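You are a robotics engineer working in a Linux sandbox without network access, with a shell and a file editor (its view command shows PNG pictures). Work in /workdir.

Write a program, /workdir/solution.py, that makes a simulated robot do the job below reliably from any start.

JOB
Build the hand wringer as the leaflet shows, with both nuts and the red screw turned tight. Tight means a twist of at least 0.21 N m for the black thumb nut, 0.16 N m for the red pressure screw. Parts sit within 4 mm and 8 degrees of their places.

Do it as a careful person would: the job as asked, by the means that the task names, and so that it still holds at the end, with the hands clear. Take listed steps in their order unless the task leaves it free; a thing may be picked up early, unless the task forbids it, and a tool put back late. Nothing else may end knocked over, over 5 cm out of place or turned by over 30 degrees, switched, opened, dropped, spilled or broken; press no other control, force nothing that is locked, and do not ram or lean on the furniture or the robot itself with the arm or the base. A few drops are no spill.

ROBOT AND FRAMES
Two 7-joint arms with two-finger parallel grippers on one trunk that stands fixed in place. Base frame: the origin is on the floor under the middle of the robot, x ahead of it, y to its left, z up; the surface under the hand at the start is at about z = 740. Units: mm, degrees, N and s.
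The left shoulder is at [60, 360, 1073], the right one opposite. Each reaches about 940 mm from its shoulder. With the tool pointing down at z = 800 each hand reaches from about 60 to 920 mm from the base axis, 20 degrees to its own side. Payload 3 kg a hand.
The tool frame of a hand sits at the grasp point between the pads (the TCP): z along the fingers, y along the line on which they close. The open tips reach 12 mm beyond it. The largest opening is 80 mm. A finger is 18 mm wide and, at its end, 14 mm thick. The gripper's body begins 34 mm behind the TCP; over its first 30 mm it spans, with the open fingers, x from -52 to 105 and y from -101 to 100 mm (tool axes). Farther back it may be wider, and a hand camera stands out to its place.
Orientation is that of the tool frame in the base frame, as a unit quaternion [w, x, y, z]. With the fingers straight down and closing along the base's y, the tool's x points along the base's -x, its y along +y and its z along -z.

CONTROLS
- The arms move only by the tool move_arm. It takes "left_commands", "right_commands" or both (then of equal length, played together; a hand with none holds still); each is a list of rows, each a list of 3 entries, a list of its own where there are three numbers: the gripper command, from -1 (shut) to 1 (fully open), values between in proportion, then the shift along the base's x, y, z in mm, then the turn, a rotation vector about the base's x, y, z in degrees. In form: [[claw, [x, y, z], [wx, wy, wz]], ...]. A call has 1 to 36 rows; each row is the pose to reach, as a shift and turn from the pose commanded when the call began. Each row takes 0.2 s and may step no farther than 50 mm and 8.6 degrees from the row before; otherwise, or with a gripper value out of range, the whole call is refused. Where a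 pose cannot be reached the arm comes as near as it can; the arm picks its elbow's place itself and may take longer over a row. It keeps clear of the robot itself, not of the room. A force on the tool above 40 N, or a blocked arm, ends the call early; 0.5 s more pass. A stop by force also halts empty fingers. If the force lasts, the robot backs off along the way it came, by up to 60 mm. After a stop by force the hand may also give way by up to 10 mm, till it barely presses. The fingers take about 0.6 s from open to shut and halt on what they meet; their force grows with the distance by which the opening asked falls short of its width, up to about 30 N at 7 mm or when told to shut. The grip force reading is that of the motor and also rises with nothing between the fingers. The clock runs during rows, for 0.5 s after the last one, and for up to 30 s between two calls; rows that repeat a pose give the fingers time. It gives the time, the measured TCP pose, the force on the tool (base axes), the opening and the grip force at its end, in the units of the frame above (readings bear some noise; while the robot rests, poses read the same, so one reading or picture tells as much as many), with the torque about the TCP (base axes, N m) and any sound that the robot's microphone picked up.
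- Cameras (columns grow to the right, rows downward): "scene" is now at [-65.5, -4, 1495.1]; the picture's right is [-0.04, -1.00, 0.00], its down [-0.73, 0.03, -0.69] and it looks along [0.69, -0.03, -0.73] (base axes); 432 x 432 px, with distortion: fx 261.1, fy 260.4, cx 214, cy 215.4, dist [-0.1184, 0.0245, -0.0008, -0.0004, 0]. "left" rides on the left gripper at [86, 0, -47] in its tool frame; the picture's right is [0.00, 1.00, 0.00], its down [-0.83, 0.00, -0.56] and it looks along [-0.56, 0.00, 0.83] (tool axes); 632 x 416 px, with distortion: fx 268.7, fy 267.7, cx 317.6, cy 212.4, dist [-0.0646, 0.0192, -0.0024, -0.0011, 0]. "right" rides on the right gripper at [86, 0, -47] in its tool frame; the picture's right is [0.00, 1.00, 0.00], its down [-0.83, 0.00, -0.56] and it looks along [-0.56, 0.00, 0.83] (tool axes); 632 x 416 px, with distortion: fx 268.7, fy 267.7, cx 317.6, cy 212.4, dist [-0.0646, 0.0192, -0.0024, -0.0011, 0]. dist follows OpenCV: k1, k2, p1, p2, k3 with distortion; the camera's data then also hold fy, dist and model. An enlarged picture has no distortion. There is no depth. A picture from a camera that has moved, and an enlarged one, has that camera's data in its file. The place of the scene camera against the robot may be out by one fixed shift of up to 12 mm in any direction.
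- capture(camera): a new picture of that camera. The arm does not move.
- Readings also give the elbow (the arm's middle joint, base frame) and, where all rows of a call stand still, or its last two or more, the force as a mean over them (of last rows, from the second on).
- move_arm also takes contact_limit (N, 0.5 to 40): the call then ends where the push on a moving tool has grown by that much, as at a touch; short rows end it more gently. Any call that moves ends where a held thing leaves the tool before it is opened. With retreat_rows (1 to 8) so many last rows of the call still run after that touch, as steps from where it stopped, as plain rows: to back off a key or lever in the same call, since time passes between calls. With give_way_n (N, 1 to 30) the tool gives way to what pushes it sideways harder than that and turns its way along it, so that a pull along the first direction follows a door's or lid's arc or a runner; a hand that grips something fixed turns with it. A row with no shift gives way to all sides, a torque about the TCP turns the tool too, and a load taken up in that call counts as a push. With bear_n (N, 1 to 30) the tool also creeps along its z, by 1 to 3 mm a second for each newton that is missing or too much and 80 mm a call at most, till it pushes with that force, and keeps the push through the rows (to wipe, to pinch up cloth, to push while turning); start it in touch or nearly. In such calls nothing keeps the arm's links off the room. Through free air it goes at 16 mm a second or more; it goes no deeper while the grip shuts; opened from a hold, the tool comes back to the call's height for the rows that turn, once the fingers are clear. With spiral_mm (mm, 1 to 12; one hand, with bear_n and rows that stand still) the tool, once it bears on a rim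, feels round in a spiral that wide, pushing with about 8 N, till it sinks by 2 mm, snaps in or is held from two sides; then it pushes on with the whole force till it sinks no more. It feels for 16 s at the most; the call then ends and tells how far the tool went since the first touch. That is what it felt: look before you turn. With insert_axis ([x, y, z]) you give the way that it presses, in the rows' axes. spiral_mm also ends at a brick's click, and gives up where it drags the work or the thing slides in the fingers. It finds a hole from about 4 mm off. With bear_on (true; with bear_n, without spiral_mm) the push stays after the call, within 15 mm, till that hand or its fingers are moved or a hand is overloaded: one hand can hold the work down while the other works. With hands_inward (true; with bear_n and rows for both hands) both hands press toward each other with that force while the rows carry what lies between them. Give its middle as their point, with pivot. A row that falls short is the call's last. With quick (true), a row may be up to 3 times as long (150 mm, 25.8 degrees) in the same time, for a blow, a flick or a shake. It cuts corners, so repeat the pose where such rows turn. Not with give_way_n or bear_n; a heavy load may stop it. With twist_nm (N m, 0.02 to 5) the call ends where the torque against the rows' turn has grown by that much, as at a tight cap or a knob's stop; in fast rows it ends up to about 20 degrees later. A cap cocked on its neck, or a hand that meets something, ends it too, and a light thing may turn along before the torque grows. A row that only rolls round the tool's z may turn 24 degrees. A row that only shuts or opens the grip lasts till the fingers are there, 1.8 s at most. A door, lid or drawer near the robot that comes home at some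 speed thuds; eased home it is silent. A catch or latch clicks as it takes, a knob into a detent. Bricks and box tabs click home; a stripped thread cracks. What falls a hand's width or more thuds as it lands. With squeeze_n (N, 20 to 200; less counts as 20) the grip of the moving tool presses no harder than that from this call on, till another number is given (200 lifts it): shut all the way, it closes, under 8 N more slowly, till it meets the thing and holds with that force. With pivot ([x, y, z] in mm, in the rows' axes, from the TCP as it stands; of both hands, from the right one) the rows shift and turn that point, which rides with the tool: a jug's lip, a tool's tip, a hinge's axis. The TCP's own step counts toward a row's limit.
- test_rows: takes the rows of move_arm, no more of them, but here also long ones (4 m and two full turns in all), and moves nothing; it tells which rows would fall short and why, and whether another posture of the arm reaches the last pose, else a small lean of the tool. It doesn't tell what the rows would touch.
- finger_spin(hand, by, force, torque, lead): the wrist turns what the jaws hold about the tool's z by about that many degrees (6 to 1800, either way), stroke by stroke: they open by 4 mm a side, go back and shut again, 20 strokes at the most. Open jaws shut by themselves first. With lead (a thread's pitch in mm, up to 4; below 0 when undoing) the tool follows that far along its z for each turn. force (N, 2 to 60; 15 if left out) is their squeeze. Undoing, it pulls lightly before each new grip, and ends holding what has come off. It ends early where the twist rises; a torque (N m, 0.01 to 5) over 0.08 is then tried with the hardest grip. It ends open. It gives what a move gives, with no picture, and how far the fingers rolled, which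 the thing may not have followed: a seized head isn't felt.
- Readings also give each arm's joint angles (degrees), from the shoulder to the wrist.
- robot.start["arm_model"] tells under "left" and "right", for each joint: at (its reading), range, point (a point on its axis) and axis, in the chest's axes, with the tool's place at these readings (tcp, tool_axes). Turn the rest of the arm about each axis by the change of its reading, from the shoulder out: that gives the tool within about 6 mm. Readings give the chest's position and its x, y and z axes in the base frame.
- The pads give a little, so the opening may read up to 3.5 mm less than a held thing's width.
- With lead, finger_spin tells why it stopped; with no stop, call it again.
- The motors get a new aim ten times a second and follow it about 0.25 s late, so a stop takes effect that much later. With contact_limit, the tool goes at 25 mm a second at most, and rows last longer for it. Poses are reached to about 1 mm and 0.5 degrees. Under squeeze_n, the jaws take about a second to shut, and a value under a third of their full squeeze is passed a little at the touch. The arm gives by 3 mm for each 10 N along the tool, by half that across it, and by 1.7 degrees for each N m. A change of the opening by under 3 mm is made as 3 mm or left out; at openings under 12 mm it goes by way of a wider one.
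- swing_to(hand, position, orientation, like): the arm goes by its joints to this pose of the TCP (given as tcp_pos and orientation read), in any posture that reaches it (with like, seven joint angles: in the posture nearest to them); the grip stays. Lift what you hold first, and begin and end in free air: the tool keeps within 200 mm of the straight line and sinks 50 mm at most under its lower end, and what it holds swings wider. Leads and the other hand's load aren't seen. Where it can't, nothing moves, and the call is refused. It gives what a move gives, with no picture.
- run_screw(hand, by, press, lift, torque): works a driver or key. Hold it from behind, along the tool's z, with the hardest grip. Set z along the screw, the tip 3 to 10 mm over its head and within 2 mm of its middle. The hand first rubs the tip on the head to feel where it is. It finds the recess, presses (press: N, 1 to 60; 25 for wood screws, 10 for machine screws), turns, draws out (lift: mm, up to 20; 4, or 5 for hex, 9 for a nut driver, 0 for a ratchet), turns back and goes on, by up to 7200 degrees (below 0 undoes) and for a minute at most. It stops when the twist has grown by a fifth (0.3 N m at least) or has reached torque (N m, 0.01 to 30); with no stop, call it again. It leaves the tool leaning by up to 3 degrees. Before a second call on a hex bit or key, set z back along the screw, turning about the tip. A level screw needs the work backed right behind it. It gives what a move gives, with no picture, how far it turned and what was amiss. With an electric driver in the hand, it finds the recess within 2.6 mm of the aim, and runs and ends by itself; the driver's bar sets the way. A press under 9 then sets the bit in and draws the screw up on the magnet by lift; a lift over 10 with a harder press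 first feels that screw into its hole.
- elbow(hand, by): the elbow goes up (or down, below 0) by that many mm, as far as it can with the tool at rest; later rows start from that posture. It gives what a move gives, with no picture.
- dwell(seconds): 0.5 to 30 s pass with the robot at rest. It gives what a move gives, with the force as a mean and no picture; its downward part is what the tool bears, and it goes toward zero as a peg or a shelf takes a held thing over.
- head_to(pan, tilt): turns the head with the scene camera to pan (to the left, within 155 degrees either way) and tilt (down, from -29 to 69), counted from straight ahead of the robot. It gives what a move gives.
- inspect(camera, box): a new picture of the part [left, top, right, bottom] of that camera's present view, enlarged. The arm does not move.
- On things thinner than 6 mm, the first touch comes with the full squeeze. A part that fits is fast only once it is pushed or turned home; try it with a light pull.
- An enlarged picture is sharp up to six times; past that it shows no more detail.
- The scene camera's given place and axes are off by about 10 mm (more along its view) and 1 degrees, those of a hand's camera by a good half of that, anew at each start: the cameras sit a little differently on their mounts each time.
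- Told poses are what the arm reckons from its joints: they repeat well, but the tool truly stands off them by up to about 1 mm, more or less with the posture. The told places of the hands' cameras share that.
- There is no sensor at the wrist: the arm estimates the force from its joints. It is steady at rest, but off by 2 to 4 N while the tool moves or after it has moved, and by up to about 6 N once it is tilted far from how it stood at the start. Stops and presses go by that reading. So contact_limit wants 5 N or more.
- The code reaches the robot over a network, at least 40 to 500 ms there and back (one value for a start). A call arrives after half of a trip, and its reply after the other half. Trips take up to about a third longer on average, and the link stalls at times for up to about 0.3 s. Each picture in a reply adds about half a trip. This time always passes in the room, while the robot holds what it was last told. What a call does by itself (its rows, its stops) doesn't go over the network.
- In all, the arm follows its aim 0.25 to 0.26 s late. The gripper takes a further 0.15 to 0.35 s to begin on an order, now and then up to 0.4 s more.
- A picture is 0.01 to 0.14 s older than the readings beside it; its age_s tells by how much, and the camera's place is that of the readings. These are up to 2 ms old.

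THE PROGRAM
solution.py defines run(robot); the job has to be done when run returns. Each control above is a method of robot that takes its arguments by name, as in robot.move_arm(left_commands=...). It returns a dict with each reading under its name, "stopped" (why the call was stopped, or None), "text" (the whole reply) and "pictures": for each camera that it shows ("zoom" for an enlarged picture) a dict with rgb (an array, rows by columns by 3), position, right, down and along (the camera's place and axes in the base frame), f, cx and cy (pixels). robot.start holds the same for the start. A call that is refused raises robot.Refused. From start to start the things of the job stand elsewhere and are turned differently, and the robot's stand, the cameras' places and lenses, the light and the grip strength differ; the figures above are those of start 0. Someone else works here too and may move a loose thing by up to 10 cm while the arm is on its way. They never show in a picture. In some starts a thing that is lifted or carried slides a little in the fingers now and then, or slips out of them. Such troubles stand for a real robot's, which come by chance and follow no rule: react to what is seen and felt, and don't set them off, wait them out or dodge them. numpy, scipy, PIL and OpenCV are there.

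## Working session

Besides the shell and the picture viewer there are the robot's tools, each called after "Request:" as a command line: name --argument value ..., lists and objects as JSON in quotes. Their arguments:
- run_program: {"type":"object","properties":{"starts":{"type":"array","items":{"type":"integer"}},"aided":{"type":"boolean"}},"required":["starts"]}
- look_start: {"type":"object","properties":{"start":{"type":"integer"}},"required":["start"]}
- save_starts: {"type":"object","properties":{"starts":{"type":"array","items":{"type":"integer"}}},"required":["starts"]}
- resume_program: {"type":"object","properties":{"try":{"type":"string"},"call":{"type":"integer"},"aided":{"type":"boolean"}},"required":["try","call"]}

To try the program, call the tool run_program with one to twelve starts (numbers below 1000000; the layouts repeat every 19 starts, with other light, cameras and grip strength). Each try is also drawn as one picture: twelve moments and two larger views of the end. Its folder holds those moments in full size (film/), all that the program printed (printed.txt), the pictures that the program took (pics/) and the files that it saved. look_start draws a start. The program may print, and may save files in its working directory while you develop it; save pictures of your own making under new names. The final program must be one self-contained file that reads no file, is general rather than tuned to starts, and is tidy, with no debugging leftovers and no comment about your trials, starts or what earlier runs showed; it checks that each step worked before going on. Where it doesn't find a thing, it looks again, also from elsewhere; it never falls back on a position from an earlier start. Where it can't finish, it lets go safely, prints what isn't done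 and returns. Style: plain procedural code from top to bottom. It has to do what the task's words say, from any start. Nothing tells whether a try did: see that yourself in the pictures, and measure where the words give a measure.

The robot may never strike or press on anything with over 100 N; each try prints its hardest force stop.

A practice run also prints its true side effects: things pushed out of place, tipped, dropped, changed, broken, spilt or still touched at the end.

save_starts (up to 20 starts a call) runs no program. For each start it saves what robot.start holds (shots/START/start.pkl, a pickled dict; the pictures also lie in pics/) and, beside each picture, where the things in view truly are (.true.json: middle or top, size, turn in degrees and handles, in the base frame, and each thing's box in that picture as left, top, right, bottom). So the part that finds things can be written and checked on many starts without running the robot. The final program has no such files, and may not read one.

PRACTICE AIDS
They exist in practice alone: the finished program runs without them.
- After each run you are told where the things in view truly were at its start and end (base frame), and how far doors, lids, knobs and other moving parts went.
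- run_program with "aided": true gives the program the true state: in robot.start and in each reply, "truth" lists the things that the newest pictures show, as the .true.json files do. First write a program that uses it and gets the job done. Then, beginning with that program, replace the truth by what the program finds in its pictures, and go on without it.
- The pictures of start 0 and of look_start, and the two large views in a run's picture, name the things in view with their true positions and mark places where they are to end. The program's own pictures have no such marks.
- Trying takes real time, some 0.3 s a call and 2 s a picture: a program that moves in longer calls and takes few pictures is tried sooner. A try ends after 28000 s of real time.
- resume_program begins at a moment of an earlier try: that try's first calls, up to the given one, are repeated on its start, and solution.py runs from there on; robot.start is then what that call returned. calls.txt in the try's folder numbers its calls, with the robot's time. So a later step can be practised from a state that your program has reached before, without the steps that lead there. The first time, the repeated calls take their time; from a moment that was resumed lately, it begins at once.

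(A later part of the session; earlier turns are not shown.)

Request:
run_program --starts '[448,449,450,451,452,453,454,455,456,457,458,459]'

```text
start 448: the program ran to its end; ended at 1839 s after 806 calls; force stops 0; side effects: none; picture: runs/042_start448/film.png
truly, at the start (base frame, mm): drip gutter middle [475.0, -385.0, 761.0], turned 0.0 degrees; crank roller middle [394.0, 28.0, 765.0], turned -90.0 degrees; plain roller middle [475.0, 276.0, 770.0], turned 0.0 degrees; bearing block middle [679.0, 467.0, 764.0], turned -112.0 degrees; red spring middle [650.0, 330.0, 761.0], turned -90.0 degrees; apron board middle [470.0, 365.0, 759.0], turned 0.0 degrees; bearing block middle [650.0, 390.0, 764.0], turned -90.0 degrees; red spring middle [650.0, 275.0, 761.0], turned -90.0 degrees; apron board middle [470.0, 447.0, 759.0], turned 0.0 degrees; black pressure beam middle [475.0, -210.0, 761.0], turned 0.0 degrees; green top bar middle [475.0, -292.0, 766.0], turned 0.0 degrees; black thumb nut middle [653.0, -269.0, 756.0], turned -91.0 degrees; black thumb nut middle [649.0, -315.0, 756.0], turned 174.0 degrees; red pressure screw middle [621.0, -351.0, 769.0], turned 22.0 degrees; wringer frame middle [565.0, 50.0, 860.0], turned -90.0 degrees; screw holder middle [645.0, -380.0, 769.0], turned -90.0 degrees
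truly, at the end (base frame, mm): drip gutter middle [564.0, 51.0, 772.0], turned 91.0 degrees; crank roller middle [566.0, 13.0, 805.0], turned -90.0 degrees; plain roller middle [564.0, 50.0, 869.0], turned 90.0 degrees; bearing block middle [566.0, 178.0, 890.0], turned 90.0 degrees; red spring middle [566.0, -79.0, 906.0], turned -82.0 degrees; apron board middle [502.0, 50.0, 838.0], turned -90.0 degrees; bearing block middle [566.0, -78.0, 890.0], turned -90.0 degrees; red spring middle [567.0, 178.0, 906.0], turned 72.0 degrees; apron board middle [627.0, 49.0, 838.0], turned -90.0 degrees; black pressure beam middle [565.0, 50.0, 925.0], turned 90.0 degrees; green top bar middle [564.0, 51.0, 956.0], turned 90.0 degrees; black thumb nut middle [588.0, 178.0, 968.0], turned -23.0 degrees; black thumb nut middle [543.0, -78.0, 968.0], turned -158.0 degrees; red pressure screw middle [564.0, 51.0, 964.0], turned 0.0 degrees; screw holder middle [645.0, -380.0, 769.0], turned -90.0 degrees
The wringer is built.

start 449: the program ran to its end; ended at 2137 s after 901 calls; force stops 0; side effects: none; picture: runs/042_start449/film.png
truly, at the start (base frame, mm): drip gutter middle [425.0, -485.0, 761.0], turned 0.0 degrees; crank roller middle [344.0, -72.0, 765.0], turned -90.0 degrees; plain roller middle [425.0, 176.0, 770.0], turned 0.0 degrees; bearing block middle [600.0, 350.0, 764.0], turned -90.0 degrees; red spring middle [600.0, 230.0, 761.0], turned -90.0 degrees; apron board middle [420.0, 265.0, 759.0], turned 0.0 degrees; bearing block middle [600.0, 290.0, 764.0], turned -90.0 degrees; red spring middle [600.0, 175.0, 761.0], turned -90.0 degrees; apron board middle [420.0, 347.0, 759.0], turned 0.0 degrees; black pressure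 beam middle [425.0, -310.0, 761.0], turned 0.0 degrees; green top bar middle [425.0, -392.0, 766.0], turned 0.0 degrees; black thumb nut middle [603.0, -275.0, 756.0], turned -9.0 degrees; black thumb nut middle [607.0, -418.0, 756.0], turned 175.0 degrees; red pressure screw middle [595.0, -480.0, 784.0], turned -90.0 degrees; wringer frame middle [515.0, -50.0, 860.0], turned -90.0 degrees; blue work board middle [450.0, -70.0, 747.0], turned -90.0 degrees
truly, at the end (base frame, mm): drip gutter middle [514.0, -50.0, 772.0], turned 90.0 degrees; crank roller middle [516.0, -88.0, 805.0], turned -90.0 degrees; plain roller middle [516.0, -50.0, 869.0], turned 90.0 degrees; bearing block middle [516.0, 78.0, 890.0], turned 90.0 degrees; red spring middle [515.0, -178.0, 907.0], turned -55.0 degrees; apron board middle [576.0, -49.0, 838.0], turned -90.0 degrees; bearing block middle [515.0, -178.0, 890.0], turned -90.0 degrees; red spring middle [516.0, 78.0, 907.0], turned -126.0 degrees; apron board middle [453.0, -50.0, 838.0], turned -90.0 degrees; black pressure beam middle [514.0, -50.0, 925.0], turned 90.0 degrees; green top bar middle [516.0, -51.0, 956.0], turned 90.0 degrees; black thumb nut middle [538.0, 78.0, 968.0], turned 136.0 degrees; black thumb nut middle [492.0, -178.0, 968.0], turned -141.0 degrees; red pressure screw middle [516.0, -51.0, 964.0], turned 0.0 degrees; screw holder middle [595.0, -480.0, 769.0], turned -90.0 degrees
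The wringer is built.

start 450: the program ran to its end; ended at 1819 s after 877 calls; force stops 0; side effects: none; picture: runs/042_start450/film.png
truly, at the start (base frame, mm): drip gutter middle [425.0, -485.0, 761.0], turned 0.0 degrees; crank roller middle [344.0, -72.0, 765.0], turned -90.0 degrees; plain roller middle [425.0, 176.0, 770.0], turned 0.0 degrees; bearing block middle [600.0, 350.0, 764.0], turned -90.0 degrees; red spring middle [600.0, 230.0, 761.0], turned -90.0 degrees; apron board middle [420.0, 265.0, 759.0], turned 0.0 degrees; bearing block middle [600.0, 290.0, 764.0], turned -90.0 degrees; red spring middle [600.0, 175.0, 761.0], turned -90.0 degrees; apron board middle [420.0, 347.0, 759.0], turned 0.0 degrees; black pressure beam middle [425.0, -310.0, 761.0], turned 0.0 degrees; green top bar middle [425.0, -392.0, 766.0], turned 0.0 degrees; black thumb nut middle [607.0, -261.0, 756.0], turned -63.0 degrees; black thumb nut middle [600.0, -390.0, 756.0], turned -90.0 degrees; red pressure screw middle [595.0, -480.0, 784.0], turned -90.0 degrees; wringer frame middle [515.0, -50.0, 860.0], turned -90.0 degrees; blue work board middle [450.0, -70.0, 747.0], turned -90.0 degrees
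truly, at the end (base frame, mm): drip gutter middle [514.0, -50.0, 772.0], turned 90.0 degrees; crank roller middle [515.0, -88.0, 805.0], turned -90.0 degrees; plain roller middle [514.0, -50.0, 869.0], turned 90.0 degrees; bearing block middle [515.0, -178.0, 889.0], turned -90.0 degrees; red spring middle [517.0, 78.0, 906.0], turned 105.0 degrees; apron board middle [576.0, -50.0, 838.0], turned -90.0 degrees; bearing block middle [516.0, 78.0, 889.0], turned 90.0 degrees; red spring middle [516.0, -178.0, 906.0], turned 56.0 degrees; apron board middle [453.0, -50.0, 838.0], turned -90.0 degrees; black pressure beam middle [516.0, -49.0, 925.0], turned 90.0 degrees; green top bar middle [516.0, -50.0, 956.0], turned 90.0 degrees; black thumb nut middle [492.0, -178.0, 968.0], turned 140.0 degrees; black thumb nut middle [538.0, 78.0, 968.0], turned -23.0 degrees; red pressure screw middle [516.0, -50.0, 964.0], turned 5.0 degrees; screw holder middle [595.0, -480.0, 769.0], turned -90.0 degrees
The wringer is built.

start 451: the program ran to its end; ended at 1815 s after 894 calls; force stops 0; side effects: none; picture: runs/042_start451/film.png
truly, at the start (base frame, mm): drip gutter middle [525.0, -435.0, 761.0], turned 0.0 degrees; crank roller middle [444.0, -22.0, 765.0], turned -90.0 degrees; plain roller middle [525.0, 226.0, 770.0], turned 0.0 degrees; bearing block middle [751.0, 443.0, 758.0], turned 169.0 degrees; red spring middle [690.0, 419.0, 761.0], turned 163.0 degrees; apron board middle [520.0, 315.0, 759.0], turned 0.0 degrees; bearing block middle [700.0, 340.0, 764.0], turned -90.0 degrees; red spring middle [700.0, 225.0, 761.0], turned -90.0 degrees; apron board middle [520.0, 397.0, 759.0], turned 0.0 degrees; black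 pressure beam middle [480.0, -254.0, 761.0], turned -178.0 degrees; green top bar middle [525.0, -342.0, 766.0], turned 0.0 degrees; black thumb nut middle [700.0, -280.0, 756.0], turned -90.0 degrees; black thumb nut middle [700.0, -340.0, 756.0], turned -90.0 degrees; red pressure screw middle [670.0, -539.0, 753.0], turned -8.0 degrees; wringer frame middle [615.0, 0.0, 860.0], turned -90.0 degrees; screw holder middle [695.0, -430.0, 769.0], turned -90.0 degrees
truly, at the end (base frame, mm): drip gutter middle [616.0, 0.0, 772.0], turned 90.0 degrees; crank roller middle [615.0, -37.0, 805.0], turned -90.0 degrees; plain roller middle [614.0, 0.0, 869.0], turned 90.0 degrees; bearing block middle [614.0, 128.0, 889.0], turned -90.0 degrees; red spring middle [616.0, 129.0, 906.0], turned -11.0 degrees; apron board middle [552.0, 1.0, 838.0], turned -90.0 degrees; bearing block middle [614.0, -128.0, 889.0], turned -90.0 degrees; red spring middle [614.0, -128.0, 906.0], turned -113.0 degrees; apron board middle [676.0, 0.0, 838.0], turned -90.0 degrees; black pressure beam middle [615.0, 1.0, 925.0], turned -90.0 degrees; green top bar middle [616.0, 0.0, 956.0], turned 90.0 degrees; black thumb nut middle [637.0, 128.0, 968.0], turned 136.0 degrees; black thumb nut middle [592.0, -128.0, 968.0], turned -42.0 degrees; red pressure screw middle [616.0, 0.0, 964.0], turned 148.0 degrees; screw holder middle [695.0, -430.0, 769.0], turned -90.0 degrees
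The wringer is built.

start 452: the program ran to its end; ended at 1794 s after 840 calls; force stops 0; side effects: none; picture: runs/042_start452/film.png
truly, at the start (base frame, mm): drip gutter middle [425.0, -435.0, 761.0], turned 0.0 degrees; crank roller middle [344.0, -22.0, 765.0], turned -90.0 degrees; plain roller middle [425.0, 226.0, 770.0], turned 0.0 degrees; bearing block middle [600.0, 400.0, 764.0], turned -90.0 degrees; red spring middle [600.0, 280.0, 761.0], turned -90.0 degrees; apron board middle [420.0, 315.0, 759.0], turned 0.0 degrees; bearing block middle [600.0, 340.0, 764.0], turned -90.0 degrees; red spring middle [600.0, 225.0, 761.0], turned -90.0 degrees; apron board middle [420.0, 397.0, 759.0], turned 0.0 degrees; black pressure beam middle [403.0, -270.0, 761.0], turned 180.0 degrees; green top bar middle [425.0, -342.0, 766.0], turned 0.0 degrees; black thumb nut middle [543.0, -208.0, 756.0], turned 131.0 degrees; black thumb nut middle [600.0, -340.0, 756.0], turned -90.0 degrees; red pressure screw middle [581.0, -482.0, 775.0], turned 4.0 degrees; screw holder middle [595.0, -430.0, 769.0], turned -90.0 degrees; wringer frame middle [515.0, 0.0, 860.0], turned -90.0 degrees
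truly, at the end (base frame, mm): drip gutter middle [515.0, 0.0, 772.0], turned 90.0 degrees; crank roller middle [516.0, -38.0, 805.0], turned -90.0 degrees; plain roller middle [514.0, -1.0, 869.0], turned 90.0 degrees; bearing block middle [516.0, 128.0, 889.0], turned 90.0 degrees; red spring middle [516.0, -128.0, 906.0], turned -83.0 degrees; apron board middle [453.0, 0.0, 838.0], turned -90.0 degrees; bearing block middle [516.0, -128.0, 889.0], turned -90.0 degrees; red spring middle [517.0, 129.0, 906.0], turned -146.0 degrees; apron board middle [577.0, 1.0, 838.0], turned -90.0 degrees; black pressure beam middle [516.0, 1.0, 925.0], turned -90.0 degrees; green top bar middle [516.0, 1.0, 956.0], turned 90.0 degrees; black thumb nut middle [493.0, -128.0, 968.0], turned 106.0 degrees; black thumb nut middle [538.0, 128.0, 968.0], turned 133.0 degrees; red pressure screw middle [516.0, 1.0, 964.0], turned 79.0 degrees; screw holder middle [595.0, -430.0, 769.0], turned -90.0 degrees
The wringer is built.

start 453: the program ran to its end; ended at 1733 s after 812 calls; force stops 0; side effects: none; picture: runs/042_start453/film.png
truly, at the start (base frame, mm): drip gutter middle [425.0, -435.0, 761.0], turned 0.0 degrees; crank roller middle [344.0, -22.0, 765.0], turned -90.0 degrees; plain roller middle [425.0, 226.0, 770.0], turned 0.0 degrees; bearing block middle [600.0, 400.0, 764.0], turned -90.0 degrees; red spring middle [600.0, 280.0, 761.0], turned -90.0 degrees; apron board middle [420.0, 315.0, 759.0], turned 0.0 degrees; bearing block middle [600.0, 340.0, 764.0], turned -90.0 degrees; red spring middle [600.0, 225.0, 761.0], turned -90.0 degrees; apron board middle [420.0, 397.0, 759.0], turned 0.0 degrees; black pressure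 beam middle [425.0, -260.0, 761.0], turned 0.0 degrees; green top bar middle [425.0, -342.0, 766.0], turned 0.0 degrees; black thumb nut middle [599.0, -291.0, 756.0], turned -105.0 degrees; black thumb nut middle [600.0, -340.0, 756.0], turned -90.0 degrees; red pressure screw middle [582.0, -461.0, 769.0], turned 83.0 degrees; screw holder middle [595.0, -430.0, 769.0], turned -90.0 degrees; wringer frame middle [515.0, 0.0, 860.0], turned -90.0 degrees
truly, at the end (base frame, mm): drip gutter middle [514.0, 0.0, 772.0], turned 91.0 degrees; crank roller middle [515.0, -37.0, 805.0], turned -90.0 degrees; plain roller middle [514.0, 2.0, 869.0], turned -90.0 degrees; bearing block middle [515.0, 128.0, 889.0], turned 90.0 degrees; red spring middle [515.0, -127.0, 906.0], turned -74.0 degrees; apron board middle [577.0, 2.0, 838.0], turned -90.0 degrees; bearing block middle [515.0, -127.0, 889.0], turned -90.0 degrees; red spring middle [516.0, 129.0, 906.0], turned -132.0 degrees; apron board middle [453.0, 0.0, 838.0], turned -90.0 degrees; black pressure beam middle [515.0, 0.0, 925.0], turned 90.0 degrees; green top bar middle [516.0, 0.0, 956.0], turned 90.0 degrees; black thumb nut middle [538.0, 128.0, 968.0], turned -79.0 degrees; black thumb nut middle [493.0, -128.0, 968.0], turned -89.0 degrees; red pressure screw middle [516.0, 0.0, 964.0], turned 82.0 degrees; screw holder middle [595.0, -429.0, 769.0], turned -90.0 degrees
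The wringer is built.

start 454: the program ran to its end; ended at 962 s after 447 calls; force stops 0; side effects: none; picture: runs/042_start454/film.png
truly, at the start (base frame, mm): drip gutter middle [575.0, -385.0, 761.0], turned 0.0 degrees; crank roller middle [494.0, 28.0, 765.0], turned -90.0 degrees; plain roller middle [575.0, 276.0, 770.0], turned 0.0 degrees; bearing block middle [750.0, 450.0, 764.0], turned -90.0 degrees; red spring middle [750.0, 330.0, 761.0], turned -90.0 degrees; apron board middle [570.0, 365.0, 759.0], turned 0.0 degrees; bearing block middle [750.0, 390.0, 764.0], turned -90.0 degrees; red spring middle [750.0, 275.0, 761.0], turned -90.0 degrees; apron board middle [570.0, 447.0, 759.0], turned 0.0 degrees; black pressure beam middle [575.0, -210.0, 761.0], turned 0.0 degrees; green top bar middle [575.0, -292.0, 766.0], turned 0.0 degrees; black thumb nut middle [764.0, -187.0, 756.0], turned -96.0 degrees; black thumb nut middle [751.0, -242.0, 756.0], turned -55.0 degrees; red pressure screw middle [745.0, -380.0, 784.0], turned -90.0 degrees; wringer frame middle [665.0, 50.0, 860.0], turned -90.0 degrees; screw holder middle [745.0, -380.0, 769.0], turned -90.0 degrees
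truly, at the end (base frame, mm): drip gutter middle [664.0, 51.0, 772.0], turned 90.0 degrees; crank roller middle [660.0, 13.0, 806.0], turned -90.0 degrees; plain roller middle [575.0, 276.0, 770.0], turned 0.0 degrees; bearing block middle [750.0, 450.0, 764.0], turned -90.0 degrees; red spring middle [750.0, 330.0, 761.0], turned -90.0 degrees; apron board middle [570.0, 365.0, 759.0], turned 0.0 degrees; bearing block middle [750.0, 390.0, 764.0], turned -90.0 degrees; red spring middle [750.0, 277.0, 761.0], turned -90.0 degrees; apron board middle [571.0, 446.0, 760.0], turned 0.0 degrees; black pressure beam middle [575.0, -210.0, 761.0], turned 0.0 degrees; green top bar middle [575.0, -292.0, 766.0], turned 0.0 degrees; black thumb nut middle [764.0, -187.0, 756.0], turned -96.0 degrees; black thumb nut middle [751.0, -242.0, 756.0], turned -55.0 degrees; red pressure screw middle [745.0, -380.0, 784.0], turned -90.0 degrees
Stopped: the apron board would not go into its place
Not done: apron board, apron board, plain roller, bearing block, bearing block, red spring, red spring, pressure beam, top bar, thumb nut, thumb nut, pressure screw, turning the crank straight down

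start 455: the program ran to its end; ended at 1850 s after 878 calls; force stops 0; side effects: none; picture: runs/042_start455/film.png
truly, at the start (base frame, mm): drip gutter middle [475.0, -385.0, 761.0], turned 0.0 degrees; crank roller middle [394.0, 28.0, 765.0], turned -90.0 degrees; plain roller middle [475.0, 276.0, 770.0], turned 0.0 degrees; bearing block middle [671.0, 468.0, 764.0], turned 43.0 degrees; red spring middle [650.0, 330.0, 761.0], turned -90.0 degrees; apron board middle [470.0, 365.0, 759.0], turned 0.0 degrees; bearing block middle [650.0, 390.0, 764.0], turned -90.0 degrees; red spring middle [650.0, 275.0, 761.0], turned -90.0 degrees; apron board middle [470.0, 447.0, 759.0], turned 0.0 degrees; black pressure beam middle [409.0, -214.0, 761.0], turned 177.0 degrees; green top bar middle [475.0, -292.0, 766.0], turned 0.0 degrees; black thumb nut middle [650.0, -230.0, 756.0], turned -90.0 degrees; black thumb nut middle [648.0, -181.0, 756.0], turned -28.0 degrees; red pressure screw middle [639.0, -424.0, 773.0], turned 90.0 degrees; wringer frame middle [565.0, 50.0, 860.0], turned -90.0 degrees; blue work board middle [500.0, 30.0, 747.0], turned -90.0 degrees
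truly, at the end (base frame, mm): drip gutter middle [564.0, 51.0, 772.0], turned 90.0 degrees; crank roller middle [566.0, 11.0, 805.0], turned -90.0 degrees; plain roller middle [564.0, 49.0, 869.0], turned 90.0 degrees; bearing block middle [566.0, 178.0, 890.0], turned -90.0 degrees; red spring middle [567.0, 178.0, 906.0], turned 87.0 degrees; apron board middle [503.0, 50.0, 838.0], turned -90.0 degrees; bearing block middle [566.0, -78.0, 890.0], turned -90.0 degrees; red spring middle [565.0, -78.0, 907.0], turned -90.0 degrees; apron board middle [627.0, 49.0, 838.0], turned -90.0 degrees; black pressure beam middle [565.0, 50.0, 925.0], turned -90.0 degrees; green top bar middle [564.0, 50.0, 956.0], turned 90.0 degrees; black thumb nut middle [543.0, -78.0, 968.0], turned 89.0 degrees; black thumb nut middle [588.0, 178.0, 968.0], turned 147.0 degrees; red pressure screw middle [564.0, 50.0, 964.0], turned -30.0 degrees; screw holder middle [644.0, -375.0, 769.0], turned -90.0 degrees
The wringer is built.

start 456: the program ran to its end; ended at 1656 s after 769 calls; force stops 0; side effects: none; picture: runs/042_start456/film.png
truly, at the start (base frame, mm): drip gutter middle [425.0, -435.0, 761.0], turned 0.0 degrees; crank roller middle [344.0, -22.0, 765.0], turned -90.0 degrees; plain roller middle [425.0, 226.0, 770.0], turned 0.0 degrees; bearing block middle [602.0, 416.0, 764.0], turned 47.0 degrees; red spring middle [600.0, 280.0, 761.0], turned -90.0 degrees; apron board middle [420.0, 315.0, 759.0], turned 0.0 degrees; bearing block middle [600.0, 340.0, 764.0], turned -90.0 degrees; red spring middle [600.0, 225.0, 761.0], turned -90.0 degrees; apron board middle [420.0, 397.0, 759.0], turned 0.0 degrees; black pressure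 beam middle [425.0, -260.0, 761.0], turned 0.0 degrees; green top bar middle [425.0, -342.0, 766.0], turned 0.0 degrees; black thumb nut middle [602.0, -244.0, 756.0], turned 22.0 degrees; black thumb nut middle [600.0, -340.0, 756.0], turned -90.0 degrees; red pressure screw middle [595.0, -430.0, 784.0], turned -90.0 degrees; wringer frame middle [515.0, 0.0, 860.0], turned -90.0 degrees; screw holder middle [595.0, -430.0, 769.0], turned -90.0 degrees
truly, at the end (base frame, mm): drip gutter middle [515.0, -1.0, 772.0], turned 90.0 degrees; crank roller middle [515.0, -38.0, 805.0], turned -90.0 degrees; plain roller middle [514.0, 0.0, 869.0], turned -90.0 degrees; bearing block middle [515.0, 127.0, 889.0], turned -90.0 degrees; red spring middle [515.0, -128.0, 906.0], turned -72.0 degrees; apron board middle [453.0, 0.0, 838.0], turned -90.0 degrees; bearing block middle [514.0, -128.0, 889.0], turned -90.0 degrees; red spring middle [515.0, 128.0, 906.0], turned -144.0 degrees; apron board middle [577.0, 1.0, 838.0], turned -90.0 degrees; black pressure beam middle [515.0, 0.0, 925.0], turned 90.0 degrees; green top bar middle [515.0, -1.0, 956.0], turned 90.0 degrees; black thumb nut middle [538.0, 128.0, 968.0], turned -87.0 degrees; black thumb nut middle [492.0, -128.0, 968.0], turned -137.0 degrees; red pressure screw middle [515.0, -1.0, 964.0], turned -1.0 degrees; screw holder middle [595.0, -430.0, 769.0], turned -90.0 degrees
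The wringer is built.

start 457: the program ran to its end; ended at 1814 s after 799 calls; force stops 0; side effects: none; picture: runs/042_start457/film.png
truly, at the start (base frame, mm): drip gutter middle [425.0, -435.0, 761.0], turned 0.0 degrees; crank roller middle [344.0, -22.0, 765.0], turned -90.0 degrees; plain roller middle [425.0, 226.0, 770.0], turned 0.0 degrees; bearing block middle [650.0, 445.0, 758.0], turned 3.0 degrees; red spring middle [600.0, 280.0, 761.0], turned -90.0 degrees; apron board middle [420.0, 315.0, 759.0], turned 0.0 degrees; bearing block middle [600.0, 340.0, 764.0], turned -90.0 degrees; red spring middle [600.0, 225.0, 761.0], turned -90.0 degrees; apron board middle [420.0, 397.0, 759.0], turned 0.0 degrees; black pressure beam middle [425.0, -260.0, 761.0], turned 0.0 degrees; green top bar middle [425.0, -342.0, 766.0], turned 0.0 degrees; black thumb nut middle [600.0, -280.0, 756.0], turned -90.0 degrees; black thumb nut middle [611.0, -211.0, 756.0], turned -98.0 degrees; red pressure screw middle [595.0, -430.0, 784.0], turned -90.0 degrees; wringer frame middle [515.0, 0.0, 860.0], turned -90.0 degrees; wringer leaflet middle [781.0, -371.0, 873.0], turned -85.0 degrees
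truly, at the end (base frame, mm): drip gutter middle [515.0, 0.0, 772.0], turned 90.0 degrees; crank roller middle [516.0, -38.0, 805.0], turned -90.0 degrees; plain roller middle [516.0, 0.0, 869.0], turned 90.0 degrees; bearing block middle [515.0, 128.0, 889.0], turned -90.0 degrees; red spring middle [514.0, 128.0, 906.0], turned 99.0 degrees; apron board middle [453.0, 1.0, 838.0], turned -90.0 degrees; bearing block middle [515.0, -128.0, 889.0], turned -90.0 degrees; red spring middle [513.0, -128.0, 906.0], turned 61.0 degrees; apron board middle [577.0, 1.0, 838.0], turned -90.0 degrees; black pressure beam middle [515.0, 0.0, 925.0], turned 90.0 degrees; green top bar middle [515.0, 0.0, 956.0], turned 90.0 degrees; black thumb nut middle [493.0, -128.0, 968.0], turned 87.0 degrees; black thumb nut middle [538.0, 128.0, 968.0], turned 30.0 degrees; red pressure screw middle [515.0, 0.0, 964.0], turned -13.0 degrees; screw holder middle [595.0, -430.0, 769.0], turned -90.0 degrees
The wringer is built.

start 458: the program ran to its end; ended at 1654 s after 803 calls; force stops 0; side effects: none; picture: runs/042_start458/film.png
truly, at the start (base frame, mm): drip gutter middle [425.0, -485.0, 761.0], turned 0.0 degrees; crank roller middle [344.0, -72.0, 765.0], turned -90.0 degrees; plain roller middle [425.0, 176.0, 770.0], turned 0.0 degrees; bearing block middle [600.0, 350.0, 764.0], turned -90.0 degrees; red spring middle [600.0, 230.0, 761.0], turned -90.0 degrees; apron board middle [420.0, 265.0, 759.0], turned 0.0 degrees; bearing block middle [600.0, 290.0, 764.0], turned -90.0 degrees; red spring middle [600.0, 175.0, 761.0], turned -90.0 degrees; apron board middle [420.0, 347.0, 759.0], turned 0.0 degrees; black pressure beam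 middle [425.0, -310.0, 761.0], turned 0.0 degrees; green top bar middle [425.0, -392.0, 766.0], turned 0.0 degrees; black thumb nut middle [600.0, -330.0, 756.0], turned -90.0 degrees; black thumb nut middle [615.0, -423.0, 756.0], turned -128.0 degrees; red pressure screw middle [595.0, -480.0, 784.0], turned -90.0 degrees; wringer frame middle [515.0, -50.0, 860.0], turned -90.0 degrees; blue work board middle [450.0, -70.0, 747.0], turned -90.0 degrees
truly, at the end (base frame, mm): drip gutter middle [515.0, -50.0, 772.0], turned 90.0 degrees; crank roller middle [514.0, -88.0, 805.0], turned -90.0 degrees; plain roller middle [514.0, -49.0, 869.0], turned 90.0 degrees; bearing block middle [515.0, -178.0, 889.0], turned -90.0 degrees; red spring middle [517.0, 78.0, 906.0], turned 102.0 degrees; apron board middle [576.0, -50.0, 838.0], turned -90.0 degrees; bearing block middle [515.0, 78.0, 889.0], turned 90.0 degrees; red spring middle [515.0, -178.0, 906.0], turned 61.0 degrees; apron board middle [452.0, -49.0, 838.0], turned -90.0 degrees; black pressure beam middle [515.0, -49.0, 925.0], turned 90.0 degrees; green top bar middle [515.0, -50.0, 956.0], turned 90.0 degrees; black thumb nut middle [492.0, -178.0, 968.0], turned -39.0 degrees; black thumb nut middle [537.0, 78.0, 968.0], turned 22.0 degrees; red pressure screw middle [515.0, -50.0, 964.0], turned 3.0 degrees; screw holder middle [595.0, -480.0, 769.0], turned -90.0 degrees
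The wringer is built.

start 459: the program ran to its end; ended at 2195 s after 972 calls; force stops 0; side effects: none; picture: runs/042_start459/film.png
truly, at the start (base frame, mm): drip gutter middle [525.0, -435.0, 761.0], turned 0.0 degrees; crank roller middle [444.0, -22.0, 765.0], turned -90.0 degrees; plain roller middle [525.0, 226.0, 770.0], turned 0.0 degrees; bearing block middle [700.0, 400.0, 764.0], turned -90.0 degrees; red spring middle [700.0, 280.0, 761.0], turned -90.0 degrees; apron board middle [520.0, 315.0, 759.0], turned 0.0 degrees; bearing block middle [700.0, 340.0, 764.0], turned -90.0 degrees; red spring middle [700.0, 225.0, 761.0], turned -90.0 degrees; apron board middle [520.0, 397.0, 759.0], turned 0.0 degrees; black pressure beam middle [525.0, -260.0, 761.0], turned 0.0 degrees; green top bar middle [525.0, -342.0, 766.0], turned 0.0 degrees; black thumb nut middle [702.0, -206.0, 756.0], turned -15.0 degrees; black thumb nut middle [700.0, -340.0, 756.0], turned -90.0 degrees; red pressure screw middle [695.0, -430.0, 784.0], turned -90.0 degrees; wringer frame middle [615.0, 0.0, 860.0], turned -90.0 degrees; blue work board middle [550.0, -20.0, 747.0], turned -90.0 degrees
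truly, at the end (base frame, mm): drip gutter middle [615.0, 1.0, 772.0], turned 91.0 degrees; crank roller middle [615.0, -37.0, 805.0], turned -90.0 degrees; plain roller middle [616.0, 1.0, 869.0], turned 90.0 degrees; bearing block middle [615.0, 129.0, 890.0], turned 90.0 degrees; red spring middle [616.0, 129.0, 907.0], turned 108.0 degrees; apron board middle [553.0, 1.0, 838.0], turned -90.0 degrees; bearing block middle [615.0, -128.0, 889.0], turned -90.0 degrees; red spring middle [615.0, -128.0, 906.0], turned -134.0 degrees; apron board middle [676.0, 0.0, 838.0], turned -90.0 degrees; black pressure beam middle [614.0, 1.0, 925.0], turned 90.0 degrees; green top bar middle [613.0, 0.0, 956.0], turned 90.0 degrees; black thumb nut middle [592.0, -128.0, 968.0], turned 158.0 degrees; black thumb nut middle [637.0, 128.0, 968.0], turned 50.0 degrees; red pressure screw middle [613.0, 0.0, 964.0], turned -15.0 degrees; screw holder middle [695.0, -430.0, 769.0], turned -90.0 degrees
The wringer is built.
```

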